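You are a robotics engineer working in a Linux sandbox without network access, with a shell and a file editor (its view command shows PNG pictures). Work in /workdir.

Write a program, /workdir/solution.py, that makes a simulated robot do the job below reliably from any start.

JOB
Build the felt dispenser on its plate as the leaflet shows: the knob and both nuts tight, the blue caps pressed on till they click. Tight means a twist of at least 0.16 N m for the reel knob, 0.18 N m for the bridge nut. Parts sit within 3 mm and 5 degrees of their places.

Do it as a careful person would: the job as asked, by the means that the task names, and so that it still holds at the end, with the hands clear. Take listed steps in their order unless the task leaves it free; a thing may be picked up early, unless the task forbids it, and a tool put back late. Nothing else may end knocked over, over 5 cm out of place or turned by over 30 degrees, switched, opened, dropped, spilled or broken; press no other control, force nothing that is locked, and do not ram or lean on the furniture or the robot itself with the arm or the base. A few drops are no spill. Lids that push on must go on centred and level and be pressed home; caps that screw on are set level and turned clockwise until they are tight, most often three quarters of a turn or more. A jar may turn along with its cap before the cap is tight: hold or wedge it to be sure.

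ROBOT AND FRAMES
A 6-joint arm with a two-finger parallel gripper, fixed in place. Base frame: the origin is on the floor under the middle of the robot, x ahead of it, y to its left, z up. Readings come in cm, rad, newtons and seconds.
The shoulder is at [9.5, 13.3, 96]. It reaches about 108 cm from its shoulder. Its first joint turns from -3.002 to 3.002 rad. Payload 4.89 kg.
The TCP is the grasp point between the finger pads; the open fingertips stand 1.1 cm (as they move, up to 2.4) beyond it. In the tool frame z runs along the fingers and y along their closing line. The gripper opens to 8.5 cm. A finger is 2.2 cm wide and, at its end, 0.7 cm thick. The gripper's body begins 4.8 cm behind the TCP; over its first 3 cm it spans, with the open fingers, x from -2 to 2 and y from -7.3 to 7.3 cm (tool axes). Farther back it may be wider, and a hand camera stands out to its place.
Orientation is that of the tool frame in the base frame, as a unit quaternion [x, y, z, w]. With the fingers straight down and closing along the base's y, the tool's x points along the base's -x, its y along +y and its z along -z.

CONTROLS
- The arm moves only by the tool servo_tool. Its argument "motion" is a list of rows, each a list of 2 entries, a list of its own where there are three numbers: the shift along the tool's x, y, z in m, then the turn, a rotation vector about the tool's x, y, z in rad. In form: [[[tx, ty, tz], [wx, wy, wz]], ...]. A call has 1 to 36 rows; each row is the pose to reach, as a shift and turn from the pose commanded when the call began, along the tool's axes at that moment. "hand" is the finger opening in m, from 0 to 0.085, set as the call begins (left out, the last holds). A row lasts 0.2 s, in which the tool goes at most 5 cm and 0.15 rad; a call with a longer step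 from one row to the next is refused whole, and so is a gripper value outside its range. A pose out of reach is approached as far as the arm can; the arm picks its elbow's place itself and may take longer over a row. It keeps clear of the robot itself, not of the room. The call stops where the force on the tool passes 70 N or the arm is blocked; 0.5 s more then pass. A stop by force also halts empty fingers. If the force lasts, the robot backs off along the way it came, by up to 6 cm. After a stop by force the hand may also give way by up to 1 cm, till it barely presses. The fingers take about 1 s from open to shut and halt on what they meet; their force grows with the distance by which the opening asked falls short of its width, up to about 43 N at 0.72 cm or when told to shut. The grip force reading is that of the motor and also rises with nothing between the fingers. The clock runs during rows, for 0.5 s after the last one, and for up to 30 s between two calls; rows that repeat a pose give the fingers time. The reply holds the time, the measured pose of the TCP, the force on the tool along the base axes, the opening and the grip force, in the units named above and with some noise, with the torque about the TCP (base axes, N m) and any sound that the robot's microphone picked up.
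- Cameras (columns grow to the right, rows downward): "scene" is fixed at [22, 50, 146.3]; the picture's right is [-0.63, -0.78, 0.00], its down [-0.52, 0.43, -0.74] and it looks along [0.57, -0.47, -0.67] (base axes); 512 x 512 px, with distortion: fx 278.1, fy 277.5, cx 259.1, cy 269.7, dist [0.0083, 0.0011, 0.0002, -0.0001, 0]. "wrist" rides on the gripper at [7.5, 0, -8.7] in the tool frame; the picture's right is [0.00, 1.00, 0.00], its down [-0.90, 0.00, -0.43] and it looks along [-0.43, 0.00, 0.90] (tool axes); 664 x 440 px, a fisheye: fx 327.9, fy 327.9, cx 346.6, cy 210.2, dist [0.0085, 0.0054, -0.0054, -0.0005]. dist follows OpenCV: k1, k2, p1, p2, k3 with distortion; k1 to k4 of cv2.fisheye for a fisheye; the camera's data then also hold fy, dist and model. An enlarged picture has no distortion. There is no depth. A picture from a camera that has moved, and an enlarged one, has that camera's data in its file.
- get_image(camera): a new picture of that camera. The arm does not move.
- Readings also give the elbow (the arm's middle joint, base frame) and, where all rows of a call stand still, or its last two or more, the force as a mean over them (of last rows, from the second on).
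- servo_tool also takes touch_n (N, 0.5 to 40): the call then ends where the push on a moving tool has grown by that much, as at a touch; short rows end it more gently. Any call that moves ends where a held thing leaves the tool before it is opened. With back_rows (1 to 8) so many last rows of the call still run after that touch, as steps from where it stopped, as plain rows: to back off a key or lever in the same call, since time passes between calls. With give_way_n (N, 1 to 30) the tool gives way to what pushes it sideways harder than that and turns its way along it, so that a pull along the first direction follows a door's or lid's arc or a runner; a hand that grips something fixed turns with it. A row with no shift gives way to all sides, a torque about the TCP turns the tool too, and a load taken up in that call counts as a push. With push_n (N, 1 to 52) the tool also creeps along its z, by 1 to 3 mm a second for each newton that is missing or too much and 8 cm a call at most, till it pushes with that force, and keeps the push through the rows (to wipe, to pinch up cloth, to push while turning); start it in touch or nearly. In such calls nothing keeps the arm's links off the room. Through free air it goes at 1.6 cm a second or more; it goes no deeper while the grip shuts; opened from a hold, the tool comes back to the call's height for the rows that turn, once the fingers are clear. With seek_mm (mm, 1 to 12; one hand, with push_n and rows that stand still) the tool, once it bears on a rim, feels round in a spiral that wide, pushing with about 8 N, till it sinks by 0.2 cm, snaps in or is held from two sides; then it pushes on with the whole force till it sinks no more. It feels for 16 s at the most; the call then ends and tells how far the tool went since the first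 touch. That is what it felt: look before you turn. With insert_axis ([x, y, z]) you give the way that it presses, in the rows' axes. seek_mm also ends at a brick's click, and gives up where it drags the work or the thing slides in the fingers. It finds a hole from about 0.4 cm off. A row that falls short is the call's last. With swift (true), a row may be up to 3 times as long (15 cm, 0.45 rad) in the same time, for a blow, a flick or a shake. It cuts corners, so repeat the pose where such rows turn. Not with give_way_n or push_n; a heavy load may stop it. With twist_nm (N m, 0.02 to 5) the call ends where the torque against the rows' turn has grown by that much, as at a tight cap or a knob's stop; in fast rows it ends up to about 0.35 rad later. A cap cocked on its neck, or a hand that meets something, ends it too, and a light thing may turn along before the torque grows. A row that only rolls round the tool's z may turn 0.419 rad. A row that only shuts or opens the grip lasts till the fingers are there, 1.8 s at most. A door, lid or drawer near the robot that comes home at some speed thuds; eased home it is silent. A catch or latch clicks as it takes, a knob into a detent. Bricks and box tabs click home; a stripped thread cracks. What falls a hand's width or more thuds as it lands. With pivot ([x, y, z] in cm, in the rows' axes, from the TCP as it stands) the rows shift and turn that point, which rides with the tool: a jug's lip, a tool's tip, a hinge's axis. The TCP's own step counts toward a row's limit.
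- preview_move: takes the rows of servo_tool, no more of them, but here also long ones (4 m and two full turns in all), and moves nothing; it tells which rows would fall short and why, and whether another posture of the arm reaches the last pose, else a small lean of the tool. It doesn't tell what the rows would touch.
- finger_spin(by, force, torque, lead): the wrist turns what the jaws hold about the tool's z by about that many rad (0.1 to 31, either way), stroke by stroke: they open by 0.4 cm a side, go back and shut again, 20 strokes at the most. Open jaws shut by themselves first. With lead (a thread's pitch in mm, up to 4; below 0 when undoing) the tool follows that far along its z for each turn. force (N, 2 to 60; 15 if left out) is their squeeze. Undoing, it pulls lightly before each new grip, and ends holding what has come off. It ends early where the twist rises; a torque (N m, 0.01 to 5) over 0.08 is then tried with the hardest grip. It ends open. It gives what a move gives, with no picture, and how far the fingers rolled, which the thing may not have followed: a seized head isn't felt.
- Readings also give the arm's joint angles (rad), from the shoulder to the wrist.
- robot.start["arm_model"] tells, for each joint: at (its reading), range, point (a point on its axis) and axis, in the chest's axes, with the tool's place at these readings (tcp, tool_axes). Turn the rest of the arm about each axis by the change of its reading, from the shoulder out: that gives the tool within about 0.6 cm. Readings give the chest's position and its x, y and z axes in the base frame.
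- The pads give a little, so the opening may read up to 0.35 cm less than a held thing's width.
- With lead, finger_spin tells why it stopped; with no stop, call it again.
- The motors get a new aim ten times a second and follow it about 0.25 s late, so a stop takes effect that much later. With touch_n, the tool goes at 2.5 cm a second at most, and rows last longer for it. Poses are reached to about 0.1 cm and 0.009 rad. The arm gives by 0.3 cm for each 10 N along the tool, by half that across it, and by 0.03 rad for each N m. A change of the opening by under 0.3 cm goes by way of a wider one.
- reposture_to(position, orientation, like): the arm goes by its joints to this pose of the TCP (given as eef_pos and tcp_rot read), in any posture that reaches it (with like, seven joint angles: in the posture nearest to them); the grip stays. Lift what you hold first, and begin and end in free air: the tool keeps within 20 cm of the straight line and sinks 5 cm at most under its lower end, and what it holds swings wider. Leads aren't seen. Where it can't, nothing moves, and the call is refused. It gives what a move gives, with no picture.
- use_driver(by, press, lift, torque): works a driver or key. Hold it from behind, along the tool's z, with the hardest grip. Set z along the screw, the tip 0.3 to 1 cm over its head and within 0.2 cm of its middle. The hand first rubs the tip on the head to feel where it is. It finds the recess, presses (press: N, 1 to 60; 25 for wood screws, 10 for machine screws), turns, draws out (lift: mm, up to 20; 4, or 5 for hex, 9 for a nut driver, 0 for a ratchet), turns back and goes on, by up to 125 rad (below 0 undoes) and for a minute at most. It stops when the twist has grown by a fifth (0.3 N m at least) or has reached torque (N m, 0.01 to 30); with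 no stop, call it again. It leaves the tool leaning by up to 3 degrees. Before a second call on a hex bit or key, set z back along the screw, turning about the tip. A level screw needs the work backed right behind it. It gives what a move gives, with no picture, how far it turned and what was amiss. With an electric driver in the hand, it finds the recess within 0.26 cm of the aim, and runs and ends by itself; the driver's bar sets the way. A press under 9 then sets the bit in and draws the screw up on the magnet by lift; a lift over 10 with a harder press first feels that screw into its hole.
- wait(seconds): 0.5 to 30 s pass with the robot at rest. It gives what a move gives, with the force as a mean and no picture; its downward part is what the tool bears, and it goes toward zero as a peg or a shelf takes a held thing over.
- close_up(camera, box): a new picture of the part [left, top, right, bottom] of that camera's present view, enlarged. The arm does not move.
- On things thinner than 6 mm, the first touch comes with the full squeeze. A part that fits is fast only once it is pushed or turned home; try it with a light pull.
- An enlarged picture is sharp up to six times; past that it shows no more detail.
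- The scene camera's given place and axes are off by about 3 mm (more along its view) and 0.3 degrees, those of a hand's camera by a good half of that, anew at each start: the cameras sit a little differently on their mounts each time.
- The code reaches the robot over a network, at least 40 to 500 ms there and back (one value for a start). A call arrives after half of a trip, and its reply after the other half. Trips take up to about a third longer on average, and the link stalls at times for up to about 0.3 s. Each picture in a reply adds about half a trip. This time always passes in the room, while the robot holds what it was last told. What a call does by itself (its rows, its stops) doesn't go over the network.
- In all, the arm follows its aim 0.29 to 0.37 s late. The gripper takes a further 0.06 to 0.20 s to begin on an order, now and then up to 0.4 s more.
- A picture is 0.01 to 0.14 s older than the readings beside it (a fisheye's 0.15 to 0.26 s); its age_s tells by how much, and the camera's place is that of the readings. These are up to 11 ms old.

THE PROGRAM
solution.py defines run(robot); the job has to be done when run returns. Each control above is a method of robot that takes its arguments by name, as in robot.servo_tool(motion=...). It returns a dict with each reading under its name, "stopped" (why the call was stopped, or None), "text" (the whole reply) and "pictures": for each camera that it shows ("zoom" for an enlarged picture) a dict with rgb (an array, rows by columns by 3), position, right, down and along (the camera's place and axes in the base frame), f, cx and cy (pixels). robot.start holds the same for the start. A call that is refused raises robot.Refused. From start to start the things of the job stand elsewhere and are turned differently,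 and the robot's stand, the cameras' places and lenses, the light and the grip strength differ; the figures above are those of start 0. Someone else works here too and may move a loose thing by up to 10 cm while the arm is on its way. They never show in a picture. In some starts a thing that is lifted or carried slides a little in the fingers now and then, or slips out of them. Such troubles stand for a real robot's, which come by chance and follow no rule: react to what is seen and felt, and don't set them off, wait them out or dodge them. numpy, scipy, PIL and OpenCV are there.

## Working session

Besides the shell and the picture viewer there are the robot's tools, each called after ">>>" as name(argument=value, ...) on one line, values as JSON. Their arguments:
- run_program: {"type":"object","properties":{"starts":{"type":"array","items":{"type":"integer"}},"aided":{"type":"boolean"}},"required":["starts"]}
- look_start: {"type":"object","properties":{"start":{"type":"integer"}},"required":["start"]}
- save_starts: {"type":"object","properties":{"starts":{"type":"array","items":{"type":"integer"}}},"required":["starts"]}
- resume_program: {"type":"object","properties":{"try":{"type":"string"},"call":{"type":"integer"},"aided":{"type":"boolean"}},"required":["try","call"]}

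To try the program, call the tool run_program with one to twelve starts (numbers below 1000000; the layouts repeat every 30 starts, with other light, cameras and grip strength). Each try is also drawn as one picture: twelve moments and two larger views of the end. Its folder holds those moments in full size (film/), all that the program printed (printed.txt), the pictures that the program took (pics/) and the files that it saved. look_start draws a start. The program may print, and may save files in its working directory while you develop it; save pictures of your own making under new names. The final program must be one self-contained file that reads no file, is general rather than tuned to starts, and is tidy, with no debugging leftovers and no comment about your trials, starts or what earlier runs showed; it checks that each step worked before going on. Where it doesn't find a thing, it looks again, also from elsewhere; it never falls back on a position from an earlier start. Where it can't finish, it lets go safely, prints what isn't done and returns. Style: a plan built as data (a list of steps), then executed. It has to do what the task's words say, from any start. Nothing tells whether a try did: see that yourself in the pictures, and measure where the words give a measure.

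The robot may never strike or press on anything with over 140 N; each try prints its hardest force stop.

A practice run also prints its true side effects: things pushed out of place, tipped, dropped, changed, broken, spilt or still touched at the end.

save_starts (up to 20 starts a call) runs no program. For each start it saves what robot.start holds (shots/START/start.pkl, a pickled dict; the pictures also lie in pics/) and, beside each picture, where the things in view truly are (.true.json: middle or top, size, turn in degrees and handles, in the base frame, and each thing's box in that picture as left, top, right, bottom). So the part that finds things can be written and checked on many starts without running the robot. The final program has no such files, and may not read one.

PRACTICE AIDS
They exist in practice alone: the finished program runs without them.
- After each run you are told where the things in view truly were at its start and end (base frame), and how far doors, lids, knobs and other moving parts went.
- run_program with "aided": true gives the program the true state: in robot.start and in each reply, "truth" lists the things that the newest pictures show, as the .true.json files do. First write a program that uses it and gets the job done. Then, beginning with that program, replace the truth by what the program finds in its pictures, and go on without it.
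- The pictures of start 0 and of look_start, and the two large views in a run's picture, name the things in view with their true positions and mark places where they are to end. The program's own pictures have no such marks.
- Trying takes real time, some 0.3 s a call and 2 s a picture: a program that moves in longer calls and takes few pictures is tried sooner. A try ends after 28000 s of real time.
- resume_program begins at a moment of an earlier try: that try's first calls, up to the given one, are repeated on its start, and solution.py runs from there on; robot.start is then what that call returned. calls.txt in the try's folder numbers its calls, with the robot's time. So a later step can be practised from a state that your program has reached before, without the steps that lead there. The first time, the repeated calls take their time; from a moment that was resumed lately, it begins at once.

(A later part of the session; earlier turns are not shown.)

```bash
cd /workdir && cat src/20_plate.py src/40_hand.py src/50_arm.py
```

```text
# --------------------------------------------------------------------------
# The plate. Its frame: origin in the middle of its top, x to the right and
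# y to the back as the leaflet draws it.
# --------------------------------------------------------------------------

BENCH_HEIGHT_GUESS = 74.0
PLATE_HALF = (14.37, 8.39)
PLATE_ABOVE_BENCH = 3.0
COLLAR_RADIUS, COLLAR_HEIGHT = 0.78, 1.9

Post = namedtuple("Post", "at radius height collar")
POSTS = {
    "spindle": Post((-8.5, 0.0), 0.6, 8.1, False),
    "pawl pin": Post((-2.7, -4.8), 0.4, 2.0, False),
    "stop pin": Post((-6.19, -4.59), 0.28, 0.9, False),
    "front axle": Post((5.5, -1.65), 0.4, 5.8, True),
    "rear axle": Post((5.5, 1.65), 0.4, 5.8, True),
    "front stud": Post((5.5, -6.2), 0.4, 7.4, False),
    "rear stud": Post((5.5, 6.2), 0.4, 7.4, False),
    "rear guide axle": Post((-0.5, 5.0), 0.5, 5.8, True),
    "right guide axle": Post((11.8, -2.0), 0.5, 5.8, True),
}


def plate_edges(eye):
    w, d = PLATE_HALF
    corners = np.array([(-w, -d, 0), (w, -d, 0), (w, d, 0), (-w, d, 0)])
    edges = []
    for a, b in zip(corners, np.roll(corners, -1, 0)):
        if np.cross(b - a, eye - a)[2] > 0:
            edges.append(line(a, b, 20))
    for post in POSTS.values():
        if post.collar:
            edges += [flanks(eye, COLLAR_RADIUS, 0.2, COLLAR_HEIGHT - 0.2, post.at, 6),
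                      rim(eye, COLLAR_RADIUS, 0, 1, post.at, 20),
                      rim(eye, COLLAR_RADIUS, COLLAR_HEIGHT, -1, post.at, 12),
                      flanks(eye, post.radius, 2.9, 4.6, post.at, 5)]
        else:
            edges.append(flanks(eye, post.radius, 0.12 * post.height, 0.75 * post.height,
                                post.at, int(3 + post.height)))
    return np.vstack(edges)


def greenness(log):
    return log[..., 1] - (log[..., 0] + log[..., 2]) / 2


def bench_colour(view):
    """The logarithm of the bench's colour in a picture, or None if it shows no bench."""
    log = view.log[::3, ::3].reshape(-1, 3)
    green = log[(abs(greenness(log) - 0.16) < 0.06) & (abs(log[:, 0] - log[:, 2]) < 0.35)]
    return np.median(green, 0) if len(green) > 200 else None


def map_from_above(view, frame, half, cell):
    """A picture laid onto the x-y plane of a frame: colours, what is seen, and the cells' places."""
    x, y = np.meshgrid(np.arange(-half[0], half[0], cell), np.arange(-half[1], half[1], cell))
    points = frame(np.stack([x, y, 0 * x], -1))
    uv = view.project(points)
    return sample(view.log, uv), view.inside(uv), points


def find_bench(view):
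    """The middle of what a picture shows of the green bench top, or None."""
    log, seen, points = map_from_above(view, Pose([0, 0, BENCH_HEIGHT_GUESS]), (130, 130), 1.0)
    green = seen & (greenness(log) > 0.09) & (log[..., 1] - log[..., 0] > 0)
    labels, count = ndimage.label(ndimage.binary_opening(green, iterations=2))
    if not count:
        return None
    sizes = np.bincount(labels.ravel())[1:]
    return points[labels == sizes.argmax() + 1].mean(0) if sizes.max() > 500 else None


def find_plate(view, near):
    """The pose of a plate-sized grey patch with bench all around it, or None."""
    bench = bench_colour(view)
    if bench is None:
        return None
    cell = 0.5
    frame = Pose([near[0], near[1], BENCH_HEIGHT_GUESS + PLATE_ABOVE_BENCH])
    log, seen, points = map_from_above(view, frame, (60, 60), cell)
    log = log - bench
    green = (seen & (greenness(log) > -0.07)).astype(np.float32)
    grey = (seen & (abs(greenness(log) + 0.15) < 0.07) & (abs(log.mean(-1)) < 0.6)).astype(np.float32)
    x, y = np.meshgrid(*[np.arange(-22, 22.1, cell)] * 2)
    best = (0.0, None)
    for yaw in np.radians(np.arange(0, 180, 2.0)):
        u, v = x * np.cos(yaw) + y * np.sin(yaw), y * np.cos(yaw) - x * np.sin(yaw)
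        out = np.maximum(abs(u) - PLATE_HALF[0], abs(v) - PLATE_HALF[1])
        inner, outer = (out < 0).astype(np.float32), ((out > 0) & (out < 3.5)).astype(np.float32)
        score = (cv2.filter2D(grey, -1, inner / inner.sum())
                 * cv2.filter2D(green, -1, outer / outer.sum()))
        if score.max() > best[0]:
            best = (score.max(), Pose(points.reshape(-1, 3)[score.argmax()], rot_z(yaw)))
    return best[1] if best[0] > 0.35 else None


def fit_plate(pictures, plate, mount, spreads, with_mount):
    """Refines the plate's pose, and the hand camera's mount; also gives the share of edges met."""
    views = [View(picture) for picture in pictures]
    prior = np.array([3, 3, 3, 1e-6, 1e-6, 0.2] + ([0.17] * 3 + [0.003] * 3 if with_mount else [1e-6] * 6))
    share = 0.0
    for spread in spreads:
        parts = []
        for view in views:
            view.camera = view.given * mount
            edges = plate_edges(plate.inv()(view.camera.p))
            edges = edges[view.inside(view.project(plate(edges[:, :3])), 3)]
            if len(edges) < 10:
                continue
            scale = view.px_per_cm(plate.p)
            _, normal, place, weight = find_edges(view, plate(edges[:, :3]), edges[:, 3:] @ plate.R.T,
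                                                  max(4, 2.5 * spread * 30))
            jacobian = np.c_[pixel_jacobian(view, edges[:, :3], normal, plate),
                             pixel_jacobian(view, edges[:, :3], normal, plate, of_camera=True)]
            parts.append((jacobian, place, weight, np.full(len(edges), scale)))
        if not parts:
            return plate, mount, 0.0
        start = np.r_[np.zeros(6), mount.p, Rotation.from_matrix(mount.R).as_rotvec()] * with_mount
        step, met = settle(*map(np.concatenate, zip(*parts)), prior, start, [spread, spread / 2])
        plate, mount, share = plate.nudged(step[:6]), mount.nudged(step[6:]), met.mean()
    return plate, mount, share
# --------------------------------------------------------------------------
# The hand's shape, and what is in its way
# --------------------------------------------------------------------------

LEAFLET_HALF_WIDTH, LEAFLET_DEPTH, LEAFLET_HEIGHT = 20.8, 14.9, 25.9


def tip_reach(opening):
    """How far the fingertips stand beyond the TCP."""
    return 2.42 - 5.715 + np.sqrt(5.715**2 - (opening / 2 - 0.5)**2)


def hand_boxes(opening):
    """Rows of x range, |y| range and lowest z in the tool frame; the boxes go on upward."""
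    y, tip = opening / 2, tip_reach(opening)
    return np.array([(-1.1, 1.1, y, y + 0.8, tip),
                     (-1.1, 1.1, y, y + 1.5, tip - 1.3),
                     (-1.5, 1.5, y, y + 3.0, tip - 3.6),
                     (-2.0, 2.0, y, min(y + 4.5, 7.3), tip - 5.7),
                     (-2.0, 2.0, 0, 7.3, -4.8),
                     (-3.8, 3.8, 0, 4.5, -7.8),
                     (2.0, 10.5, 0, 1.8, -7.6),
                     (-6.0, 6.0, 0, 6.0, -14.0)])


def hand_corners(boxes):
    return np.vstack([block((x0, x1), (-y1, y1), (z,)) for x0, x1, _, y1, z in boxes])


def hand_solids(tcp, opening):
    """The parts of the hand that its own camera sees."""
    return [tcp(block((x0, x1), (side * y0, side * y1), (-6.0, z)))
            for x0, x1, y0, y1, z in hand_boxes(opening)[:5] for side in (-1, 1)]


def clearance(tcp, boxes, points):
    """The least distance between the hand's boxes and obstacle points."""
    points = tcp.inv()(points)
    points = points[(abs(points[:, 0]) < 13) & (abs(points[:, 1]) < 10) & (points[:, 2] < boxes[:, 4].max() + 2)]
    if not len(points):
        return 2.0
    x, y, z = points.T[:, :, None]
    dx = np.maximum(np.maximum(boxes[:, 0] - x, x - boxes[:, 1]), 0)
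    dy = np.maximum(np.maximum(boxes[:, 2] - abs(y), abs(y) - boxes[:, 3]), 0)
    return float(np.sqrt((dx**2 + dy**2 + np.maximum(z - boxes[:, 4], 0)**2).min()))


def skin(solids, pitch=0.7):
    """Points on the tops and sides of convex solids, taken as upright prisms."""
    points = [np.zeros((0, 3))]
    for solid in solids:
        hull = cv2.convexHull(solid[:, :2].astype(np.float32))[:, 0].astype(float)
        ahead = np.roll(hull, -1, 0)
        grid = np.stack(np.meshgrid(*[np.arange(low, high, pitch) for low, high
                                      in zip(hull.min(0), hull.max(0))]), -1).reshape(-1, 1, 2)
        side = (ahead - hull)[:, 0] * (grid - hull)[..., 1] - (ahead - hull)[:, 1] * (grid - hull)[..., 0]
        inner = grid[(side >= 0).all(1) | (side <= 0).all(1), 0]
        border = np.vstack([np.linspace(a, b, int(np.linalg.norm(b - a) / pitch) + 1, endpoint=False)
                            for a, b in zip(hull, ahead)])
        low, high = solid[:, 2].min(), solid[:, 2].max()
        layers = [(inner, high), (border, high)]
        layers += [(border[::2], z) for z in np.linspace(low, high, int(high - low) + 1, endpoint=False)]
        points += [np.c_[flat, np.full(len(flat), z)] for flat, z in layers]
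    return np.vstack(points)


def leaflet_points(leaflet):
    x, t = np.meshgrid(np.linspace(-1, 1, 30) * (LEAFLET_HALF_WIDTH + 0.5), np.linspace(0, 1, 22))
    face = np.c_[x.ravel(), LEAFLET_DEPTH * t.ravel() - 0.3, LEAFLET_HEIGHT * t.ravel() + 0.3]
    return leaflet(np.vstack([face, face[::3] * [1, 1.3, 0.01]]))


class BenchMap:
    """The bench top as several pictures show it from above."""
    CELL = 0.5

    def __init__(self, views, frame):
        self.frame = frame
        sums = 0
        for view in views:
            colour = bench_colour(view)
            log, seen, self.points = map_from_above(view, frame, (75, 50), self.CELL)
            if colour is not None:
                sums = sums + seen * np.array([np.ones(seen.shape), colour_match(log - colour, "bench"),
                                               colour_match(log - colour, "white")])
        self.green, self.white = (sums[1:] / np.maximum(sums[0], 1)).astype(np.float32)
        self.outline = cv2.convexHull(
            self.points[ndimage.binary_opening(self.green > 0.6, iterations=3)][:, :2].astype(np.float32))

    def depth_inside(self, point):
        return cv2.pointPolygonTest(self.outline, (float(point[0]), float(point[1])), True)

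    def leaflet(self):
        """The pose of the middle of the leaflet's lower edge, y pointing to its back, or None."""
        x, y = np.meshgrid(*[np.arange(-26, 26.1, self.CELL)] * 2)
        best = (0.25, None)
        for yaw in np.radians(np.arange(-50, 51, 2.0)):
            u, v = x * np.cos(yaw) + y * np.sin(yaw), y * np.cos(yaw) - x * np.sin(yaw)
            sheet = (abs(u) < LEAFLET_HALF_WIDTH) & (v > 0) & (v < 2)
            around = (abs(u) < LEAFLET_HALF_WIDTH + 4) & (v > -2) & (v < 2) & ~sheet
            score = (cv2.filter2D(self.white, -1, sheet / sheet.sum())
                     * cv2.filter2D(self.green, -1, around / around.sum()))
            if score.max() > best[0]:
                best = (score.max(), Pose(self.points.reshape(-1, 3)[score.argmax()],
                                          self.frame.R @ rot_z(yaw)))
        return best[1]
# --------------------------------------------------------------------------
# The arm. A heading is the level direction in which the hand camera looks.
# --------------------------------------------------------------------------

FINGERS_DOWN = np.diag([-1.0, 1.0, -1.0])
CAMERA_ON_TOOL = Pose([7.5, 0, -8.7], Rotation.from_matrix(
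    [[0, -0.9028, -0.43], [1, 0, 0], [0, -0.43, 0.9028]]).as_matrix())
CLEAR_ROW = 128
WRIST_RANGE = 2.6


def tool_pose(position, heading, pitch=0.0):
    return Pose(position, rot_z(heading) @ rot_of([0, -pitch, 0]) @ FINGERS_DOWN)


def bearing(position):
    return float(np.arctan2(position[1], position[0]))


def heading_of(pose):
    """The tool's heading, counted the way the wrist reaches it."""
    centre = bearing(pose.p) - 0.2
    return centre + wrap(np.arctan2(-pose.R[0, 1], pose.R[1, 1]) - centre)


def wrist_turn(pose):
    """How far the wrist is turned from the middle of its range, counterclockwise from above."""
    return heading_of(pose) - bearing(pose.p) + 0.2


def backed(pose, distance):
    """The tool's pose, drawn back along the fingers."""
    return pose.nudged([0, 0, -distance, 0, 0, 0])


def between(start, end, step=4.2, turn=0.13):
    """Poses on the way from one to another; the wrist turns within its range."""
    h0, h1 = heading_of(start), heading_of(end)
    lean0 = rot_z(-h0) @ start.R
    lean = Rotation.from_matrix(rot_z(-h1) @ end.R @ lean0.T).as_rotvec()
    count = int(np.ceil(max(np.linalg.norm(end.p - start.p) / step,
                            np.hypot(h1 - h0, np.linalg.norm(lean)) / turn, 1e-6)))
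    return [Pose(start.p + t * (end.p - start.p), rot_z(h0 + t * (h1 - h0)) @ rot_of(t * lean) @ lean0)
            for t in np.arange(1, count + 1) / count]


class Reach:
    """How far the arm can stretch, from the robot's own model of it."""

    def __init__(self, start):
        model = start["arm_model"]
        base, shoulder, _, elbow, wrist, cross, flange = np.array(model["point"], float)
        side = np.array(model["axis"][1], float)

        def in_plane(v):
            return np.linalg.norm(v - (v @ side) * side)

        self.base = base + start["chest position"]
        self.length = in_plane(elbow - shoulder) + in_plane(wrist - elbow)
        self.aside = (cross - base) @ side
        along = np.array(model["tool_axes"][2], float)
        self.hand = (np.array(model["tcp"]) - cross) @ along
        self.link = np.linalg.norm(np.cross(flange - cross, along))

    def spare(self, pose):
        """How much further the upper arm and forearm could stretch at this pose."""
        along = pose.R[:, 2]
        cross = pose.p - self.hand * along - self.base
        turn = bearing(cross) - np.arcsin(min(self.aside / max(np.hypot(*cross[:2]), 1e-6), 1))
        side = np.array([-np.sin(turn), np.cos(turn), 0])
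        wrist = cross - self.aside * side - self.link * unit(np.cross(along, side))
        return self.length - 1.2 - np.linalg.norm(wrist)

    def limited(self, pose):
        """The pose, drawn in toward the robot as far as it has to be."""
        for _ in range(4):
            lack = -self.spare(pose)
            if lack > 0:
                pose = pose.shifted(-1.1 * lack * unit((pose.p - self.base) * [1, 1, 0]))
        return pose


class Arm:
    """The robot's controls, with poses in the base frame as the hand camera gives it."""

    def __init__(self, robot):
        self.robot = robot
        self.lens = robot.start["pictures"]["wrist"]
        self.reach = Reach(robot.start)
        self.mount = Pose([0, 0, 0])
        self.offset = np.zeros(3)
        self.twist = np.eye(3)
        self.heard = ""
        self.note(robot.start)
        self.align(self.lens)

    def note(self, reply):
        self.reply = reply
        self.reading = Pose(reply["eef_pos"], Rotation.from_quat(reply["tcp_rot"]).as_matrix())
        self.opening = float(reply["opening"])
        self.force = np.array(reply["wrist_force"], float)
        self.heard += " ".join(line for line in reply["text"].splitlines() if line.startswith("heard"))
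        return reply

    @property
    def tcp(self):
        return Pose(self.reading.p + self.offset, self.twist @ self.reading.R)

    def align(self, picture):
        """Ties the pose readings to the hand camera's place."""
        tcp = View(picture).given * CAMERA_ON_TOOL.inv()
        self.offset = tcp.p - self.reading.p
        self.twist = tcp.R @ self.reading.R.T

    def follow(self, poses, **options):
        """Runs through poses, one a row; stops at the first call that is stopped."""
        base = self.tcp
        for first in range(0, len(poses), 36):
            steps = [base.inv() * pose for pose in poses[first:first + 36]]
            rows = [[(step.p / 100).tolist(), Rotation.from_matrix(step.R).as_rotvec().tolist()]
                    for step in steps]
            if self.note(self.robot.servo_tool(motion=rows, **options))["stopped"]:
                break
            base = base * steps[-1]
        return self.reply

    def move(self, *goals, step=4.2, rest=2, opening=None, **options):
        poses = [self.tcp]
        for goal in goals:
            poses += [self.reach.limited(pose) for pose in between(poses[-1], goal, step)]
        if opening is not None:
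            options["hand"] = float(np.clip(opening, 0, 8.5)) / 100
        return self.follow(poses[1:] + poses[-1:] * rest, **options)

    def wide_view(self):
        picture = self.robot.get_image(camera="wrist")["pictures"]["wrist"]
        self.align(picture)
        return View(picture, self.mount)

    def close_view(self, point, radius):
        """An enlarged picture of a ball of that radius around a point."""
        camera = self.tcp * CAMERA_ON_TOOL
        lens = View(self.lens)
        height, width = lens.rgb.shape[:2]
        half = np.clip(lens.f * np.arctan2(radius, np.linalg.norm(point - camera.p)), 55, height // 2 - 1)
        u, v = np.clip(lens.project(point, camera), half, [width - half, height - half])
        box = [int(u - half), int(v - half), int(u + half), int(v + half)]
        picture = self.robot.close_up(camera="wrist", box=box)["pictures"]["zoom"]
        self.align(picture)
        return View(picture, self.mount, self.opening)

    def viewpoint(self, point, distance, heading, pitch=0.0):
        """The tool's pose that sees a point clear of the fingers; it leans if the point is far."""
        ray = unit(np.array([0, np.tan((CLEAR_ROW - self.lens["cy"]) / self.lens["f"]), 1]))
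        for extra in np.arange(0, 0.7, 0.05):
            facing = heading + min(extra / 0.15, 1) * wrap(bearing(point) - heading)
            camera = tool_pose([0, 0, 0], facing, pitch + extra) * CAMERA_ON_TOOL
            pose = tool_pose(point - distance * (camera.R @ ray) - camera.p, facing, pitch + extra)
            if self.reach.spare(pose) > 0:
                break
        return pose

    def set_fingers(self, opening):
        return self.follow([self.tcp], hand=float(np.clip(opening, 0, 8.5)) / 100)

    def holds(self, width):
        return self.opening > width - 0.6 and "left the tool" not in (self.reply["stopped"] or "")

    def home_in(self, goal, tolerance=0.05, tries=3):
        """Moves to a pose and corrects what the arm misses it by."""
        for _ in range(tries):
            miss = goal.inv() * self.tcp
            if np.linalg.norm(miss([0, 0, 3.0])[:2]) < tolerance and abs(miss.p[2]) < 2 * tolerance:
                break
            self.move(goal, rest=1)
```

```bash
cd /workdir && cat dev/mk.sh dev/dbg.py dev/e3.py dev/r3.py dev/rep.py dev/lib.py dev/f4.py dev/h2.py dev/fl.py dev/f2.py
```

```text
#!/bin/bash
cat /workdir/src/*.py "$@" > /workdir/solution.py
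python3 -m py_compile /workdir/solution.py


import pickle as _pk, time as _tm, traceback as _tb
_KEPT=[]; _LOG=open('dbg.txt','w'); _R=[None,0,0]; _SN={}
def DBG(*a): print(f'[{_R[1]} {_R[2]:.0f}s]',*a,file=_LOG,flush=True)
def KEEP(*a): _KEPT.append((_R[1],)+a)
def TEXT(r):
    skip=('time','eef_pos','tcp_rot','wrist_force','opening','gripper_force','joint angles','elbow','joints allow','chest','mean force','ft_torque','stopped')
    return ((r['stopped'] or '').replace('; the commanded pose now lies on the row\'s line, as far along as the tool got','')+''.join(' | '+l for l in r['text'].split('\n') if l and not l.startswith(skip)))
def _plain(x):
    if isinstance(x,Pose): return ('Pose',x.p,x.R)
    if isinstance(x,Kind): return ('Kind',x.name)
    if isinstance(x,Sighting): return ('Sighting',[_plain(y) for y in x])
    if isinstance(x,(BenchMap,Reach)): return (type(x).__name__,_plain(x.__dict__))
    if isinstance(x,dict): return {k:_plain(v) for k,v in x.items()}
    if isinstance(x,list): return [_plain(v) for v in x]
    return x
def _back(x):
    if isinstance(x,tuple) and x and isinstance(x[0],str):
        if x[0]=='Pose': return Pose(*x[1:])
        if x[0]=='Kind': return [k for k in KINDS if k.name==x[1]][0]
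        if x[0]=='Sighting': return Sighting(*_back(x[1]))
        if x[0] in('BenchMap','Reach'):
            o=object.__new__(globals()[x[0]]); o.__dict__.update(_back(x[1])); return o
    if isinstance(x,dict): return {k:_back(v) for k,v in x.items()}
    if isinstance(x,list): return [_back(v) for v in x]
    return x
def SNAP(b):
    c={k:v for k,v in b.cell.__dict__.items() if k!='arm'}
    a={k:v for k,v in b.arm.__dict__.items() if k in('lens','reach','mount','offset','twist')}
    _SN[_R[1]]=(_plain(c),_plain(a)); DBG('--- step',len(b.cell.built))
class _Spy:
    def __init__(s,r): s._r=r; s.start=r.start; s.Refused=r.Refused
    def __getattr__(s,n):
        f=getattr(s._r,n)
        def g(**k):
            r=f(**k); _R[1]+=1; _R[2]=r.get('time',_R[2])
            t=TEXT(r) if n=='servo_tool' else ''
            if n=='servo_tool' and t and 'changed by as much' not in t and 'push_n' not in k: DBG('      ~',{a:b for a,b in k.items() if a!='motion'},t)
            return r
        return g
_run=run
def run(robot):
    t=_tm.process_time(); w=_tm.time()
    try: _run(_Spy(robot))
    except Exception: DBG(_tb.format_exc())
    finally:
        DBG('cpu',round(_tm.process_time()-t),'wall',round(_tm.time()-w)); _pk.dump(_KEPT,open('kept.pkl','wb')); _pk.dump(_SN,open('snap.pkl','wb'))

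def _trial(robot):
    b=Builder(robot); arm,cell=b.arm,b.cell; cell.explore()
    rng=np.random.default_rng(int(robot.start['eef_pos'][0]*1000)+7)
    def scene(kind): return [t for t in robot.get_image(camera='scene').get('truth',[]) if t['name']==kind.name]
    state={'drop':False,'t':None}
    bring=b.bring
    def dropping(step):
        if not state['drop']:
            if state['skip']: b.set_aside(); raise Unfinished('OK (not installed)')
            return bring(step)
        state['drop']=False; kind=step.kind
        others=[np.array(t['centre']) for t in scene(kind) if np.linalg.norm(np.array(t['centre'])-arm.tcp.p)>4.5]
        goal=b.best_placing(step,b.held.pose,cell.obstacles())[1].shifted(up(step.entry-step.seat+1))
        shape=b.held.pose(np.vstack(kind.solids))
        boxes=np.vstack([hand_boxes(arm.opening),(shape[:,0].min(),shape[:,0].max(),0,abs(shape[:,1]).max(),shape[:,2].max())])
        r,a=cell.route(goal,boxes,3.0,0); way=r+a
        k=int(rng.integers(max(len(r),2),max(len(way)-3,len(r)+2)))
        arm.move(*way[:k],step=3.15,rest=0)
        arm.move(*way[k:k+3],step=3.15,opening=kind.width+0.8); arm.set_fingers(0)
        robot.wait(seconds=2)
        ts=[t for t in scene(kind) if all(np.linalg.norm(np.array(t['centre'])-o)>0.7 for o in others)]
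        state['t']=ts[0] if ts else None
        DBG('DROP',kind.name,*((cell.plate.inv()(np.array(ts[0]['centre'])).round(1),'tilt',ts[0].get('tilt')) if ts else ('unlisted',)))
        if ts and ts[0]['centre'][2]<60: b.held=None; raise Unfinished('floor')
        raise Lost
    b.bring=dropping
    for i,step in enumerate(PLAN):
        SNAP(b); kind=step.kind
        state['drop']=rng.random()<(0.35 if kind in(RATCHET,FLANGE,FELT) else 0.7); state['t']=None; dropped=state['drop']
        state['skip']=not all(any(np.allclose(s.pose.p,b.seat_of(o).p) for s in cell.built) for o in PLAN[:i] if o.place==step.place or (kind in(BAR,NUT) and o.kind in(SPACER,BAR)))
        if step.finish=='screw': state['skip']=True
        if state['skip'] and not dropped: continue
        try:
            b.carry_out(step)
            if dropped: DBG('RESULT OK')
        except (Unfinished,robot.Refused) as e:
            DBG('RESULT',kind.name,e)
            if b.held: b.withdraw()
            if 'OK' not in str(e) and 'floor' not in str(e):
                for t in scene(kind):
                    c=np.array(t['centre']); DBG('  truth',cell.plate.inv()(c).round(1),t.get('tilt'))
                    if c[2]>60 and (t.get('tilt',0)>10 or c[2]>77): cell.fixed=np.vstack([cell.fixed,skin([Pose(c)(drum(min(kind.radius,4),-1,1.2))])])
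_run=_trial
Cell.wanted=lambda self: KINDS
import sys,glob,re
tot={}
for d in sorted(glob.glob(f'/workdir/runs/{sys.argv[1]}_*')):
    print('==',d.split('/')[-1]); cur=None
    for l in open(d+'/dbg.txt'):
        m=re.match(r'\[(\d+) (\d+)s\] +(\S+)(.*)',l.rstrip())
        if not m:
            if 'Error' in l: print(l)
            continue
        c,t,k,rest=m.groups()
        if k=='DROP': cur=[c+rest,'']
        elif cur and k in('examined','grip','missed','aside','LOST','lost'): cur[1]+=k[0]
        elif k=='RESULT':
            ok='OK' in rest; tot[ok]=tot.get(ok,0)+1
            if cur and ok and cur[1] in('Leg','Lega','L','Leeg','Leega','Leegag','Leegaga'): pass
            else: print('  ',cur and cur[0],'|',cur and re.sub(r'e{5,}',lambda m:'e*%d '%len(m[0]),cur[1]),'|',c,rest)
            cur=None
print(tot)
import sys,glob,re
import numpy as np
def nums(s): return [float(x) for x in re.findall(r'-?\d+\.\d*|-?\d+',s)]
for d in sorted(glob.glob(f'/workdir/runs/{sys.argv[1]}_*')):
    print('==',d.split('/')[-1]); cur=''
    for l in open(d+'/dbg.txt'):
        l=l.rstrip(); m=re.match(r'(\[\d+ \d+s\]) +(\S+)(.*)',l)
        if not m:
            if 'Error' in l or 'Unfinished' in l: print('    ',l)
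            continue
        t,k,rest=m.groups(); n=nums(rest); show=False
        if k=='grip':
            cur=rest.split('[')[0].strip(); show=len(n)<8 or any(n[4:7]) or n[2]<.3
        elif k=='near': show=n[2]<.65 or max(map(abs,n[:2]))>.3
        elif k=='held': show=max(map(abs,n[:3]))>.17 or max(map(abs,n[3:5]))>1.2 or n[6]<.7
        elif k=='down': show=n[2]>.15 or max(map(abs,n[3:6]))>10
        elif k=='check': show=abs(n[2])>.17 or n[4]<.62 or (abs(n[3])>1.5 and 'knob' not in cur)
        elif k=='done': show='False' in rest
        elif k=='plate': show=n[-1]<.8
        elif k=='leaflet': show='None' in rest
        elif k=='loose': show=rest.count('(')!=17; rest=' %d'%rest.count('(')
        elif k=='press': show='snap' not in rest
        elif k=='spin': show=bool(re.search('heard|crack',rest)) or ('rolled' in rest and not re.search(r'[\d.] +(the twist at the wrist rose to the torque asked for)? ?\| fingers',rest))
        elif k=='pull': show=n[0]>.1
        elif k in('closed','hover','touch','---','turn','laid','cpu'): show=False
        else: show=True
        if show: print('  ',t,cur,'|',k,rest[:int(sys.argv[2]) if len(sys.argv)>2 else 170])
import glob,numpy as np,cv2,pickle
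from scipy.spatial.transform import Rotation
from scipy import ndimage
from collections import namedtuple
for _f in sorted(glob.glob('/workdir/src/*.py')): exec(compile(open(_f).read(),_f,'exec'))
def overlay(view,pts,col=(255,0,255),img=None,s=1):
    im=(cv2.resize(view.rgb,None,fx=s,fy=s,interpolation=cv2.INTER_CUBIC) if img is None else img)
    for u,v in view.project(pts):
        if abs(u)<3000 and abs(v)<3000: cv2.circle(im,(int(((u+.5)*s-.5)*16),int(((v+.5)*s-.5)*16)),12,col,-1,cv2.LINE_AA,4)
    return im
def save(ims,cols,name='/workdir/pics/a.png',flip=False):
    h=max(i.shape[0] for i in ims); w=max(i.shape[1] for i in ims); rows=-(-len(ims)//cols)
    W=np.zeros((rows*h,cols*w,3),np.uint8)
    for k,i in enumerate(ims):
        if flip: i=i[::-1,::-1]
        W[k//cols*h:k//cols*h+i.shape[0],k%cols*w:k%cols*w+i.shape[1]]=i
    cv2.imwrite(name,W[...,::-1])
import json,os
def rundir(r): return r if os.path.isdir(str(r)) else glob.glob(f'/workdir/runs/*{r}')[-1]
def piclist(run):
    d=rundir(run)
    calls=[int(l.split()[0]) for l in open(d+'/calls.txt') if 'close_up' in l or 'get_image' in l]
    fs=sorted((f for f in glob.glob(d+'/pics/*.png') if not os.path.basename(f).startswith('000')),key=lambda f:int(os.path.basename(f).split('_')[0]))
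    return dict(zip(calls[-len(fs):],fs))
def loadpic(f):
    p=json.load(open(f[:-3]+'json')); p['rgb']=cv2.imread(f)[...,::-1].copy(); return p
def pic(run,call): return loadpic(piclist(run)[call])
def snap(run,call=None):
    """Cell and arm stand-ins of a run, at the last snapshot before a call."""
    g=globals()
    if '_back' not in g:
        s=open('/workdir/dev/dbg.py').read(); exec(s[s.index('def _back'):s.index('def SNAP')],g)
    S=pickle.load(open(rundir(run)+'/snap.pkl','rb'))
    k=max(c for c in S if call is None or c<=call)
    arm=object.__new__(Arm); arm.__dict__.update(_back(S[k][1]))
    cell=object.__new__(Cell); cell.__dict__.update(_back(S[k][0])); cell.arm=arm
    b=object.__new__(Builder); b.arm=arm; b.cell=cell; b.held=None
    return b
def DBG(*a): print(*a)
def KEEP(*a): pass
def show(items,cols=3,size=600,flip=False):
    save([cv2.resize(pic(r,c)['rgb'],(size,size),interpolation=cv2.INTER_AREA) for r,c in items],cols,flip=flip)
exec(open('/workdir/dev/fl.py').read())
import time,sys,os
F=fallen()
if not os.path.exists('/tmp/fits.pkl'):
    R=[]
    for n in range(len(F)):
        f,c,b,V,hidden=scene_of(F,n); cell=b.cell
        s=fit_fallen(V[2:],f['kind'],[np.r_[c[:2],z] for z in (cell.level,cell.level+3)],hidden)
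        R.append((s.pose.p,s.pose.R,s.score))
    pickle.dump(R,open('/tmp/fits.pkl','wb'))
R=pickle.load(open('/tmp/fits.pkl','rb'))
for n in [int(a) for a in sys.argv[1:]] or range(len(F)):
    f=F[n]; c=np.array(f['t']['centre']); b=snap(f['run'],f['calls'][0]); cell=b.cell
    s=Sighting(f['kind'],Pose(*R[n][:2]),R[n][2])
    if s.score<.42 or np.linalg.norm(s.middle-c)>2.2: continue
    cell.loose=[l for l in cell.loose if l.kind is not s.kind or np.linalg.norm(l.middle-c)>3]
    step=[p for p in PLAN if p.kind is s.kind][0]
    t0=time.time(); print(n,'z%.1f'%(s.middle[2]-cell.level),len(cell.built),end=' '); b.plan_grip(step,s,[])
    if time.time()-t0>3: print('    %.0fs'%(time.time()-t0))
exec(open('/workdir/dev/lib.py').read())
Cell.wanted=lambda self: KINDS
for run,call in (('020_start17',254),('020_start2',234)):
    b=snap(run,call); cell=b.cell; cell.loose=[l for l in cell.loose if l.kind is not KNOB]
    v=View(pic(run,call),b.arm.mount)
    print([(s.kind.name,cell.plate.inv()(s.middle).round(1),round(s.score,2)) for s in cell.take_in(v)])
    print([(cell.plate.inv()(s.middle).round(1),round(s.pose.tilt,1),round(s.score,2)) for s in distinct(cell.suspects(v,KNOB))[:3]])
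exec(open('/workdir/dev/lib.py').read())
def fallen(batch='018'):
    out=[]
    for d in sorted(glob.glob(f'/workdir/runs/{batch}_*')):
        K=[k for k in pickle.load(open(d+'/kept.pkl','rb')) if k[1]=='fallen']
        for i in range(0,len(K)-3,4):
            out.append(dict(run=d,calls=[k[0] for k in K[i:i+4]],kind=[x for x in KINDS if x.name==K[i][2]][0],t=K[i][3]))
    return out
def crop(v,c,r,size=260):
    u,w=v.project(c); h=r*v.px_per_cm(c); s=size/(2*h)
    return cv2.warpAffine(v.rgb,np.array([[s,0,size/2-u*s],[0,s,size/2-w*s]]),(size,size),flags=cv2.INTER_AREA)

def scene_of(F,n):
    f=F[n]; c=np.array(f['t']['centre']); b=snap(f['run'],f['calls'][0]); cell=b.cell
    V=[View(pic(f['run'],k),b.arm.mount) for k in f['calls']]
    hidden=plate_solids(cell.plate)[1:]+[s for t in cell.built+[l for l in cell.loose] if np.linalg.norm(t.middle-c)>1 for s in t.solids]
    for g in F[:n]:
        if g['run']==f['run']:
            z=np.array(g['t']['size']); m=g['t']['centre']
            hidden.append(Pose(m,rot_z(np.radians(g['t'].get('yaw',0))*0))(block(*[(-z[j]/2.4,z[j]/2.4) for j in range(3)])))
    return f,c,b,V,hidden
exec(open('/workdir/dev/fl.py').read())
import time,sys
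F=fallen(); ims=[]
sel=[int(a) for a in sys.argv[1:]] or range(len(F))
for n in sel:
    f,c,b,V,hidden=scene_of(F,n); kind=f['kind']; cell=b.cell
    t0=time.time()
    pts=[np.r_[c[:2]+[.7,-.5],z] for z in (cell.level,cell.level+3)]
    s=fit_fallen(V[2:],kind,pts,hidden)
    mid=s.middle if kind is not PAWL else s.pose([2.07,0,1.4])
    tilt=np.degrees(s.pose.tilt); tt=f['t']['tilt']
    if kind.reversible: tilt=min(tilt,180-tilt); tt=min(tt,180-tt)
    bad=np.linalg.norm(mid-c)>.5 or abs(tilt-tt)>10
    if bad or len(sys.argv)>1 or s.score<.55: print(n,kind.name[:9],'z%.1f'%(c[2]-cell.level),tt,'|',(mid-c).round(1),round(tilt),round(s.score,2),'%.1fs'%(time.time()-t0),'BAD'*int(bad))
    if len(sys.argv)>1:
        for v in V[2:]:
            v.rgb=overlay(v,s.pose(kind.edges(s.pose.inv()(v.camera.p))[:,:3])); im=crop(v,c,max(kind.radius,kind.height/2)+1.3,266); cv2.putText(im,str(n),(3,14),0,.5,(255,255,0)); ims.append(im)
if ims: save(ims,6)
```

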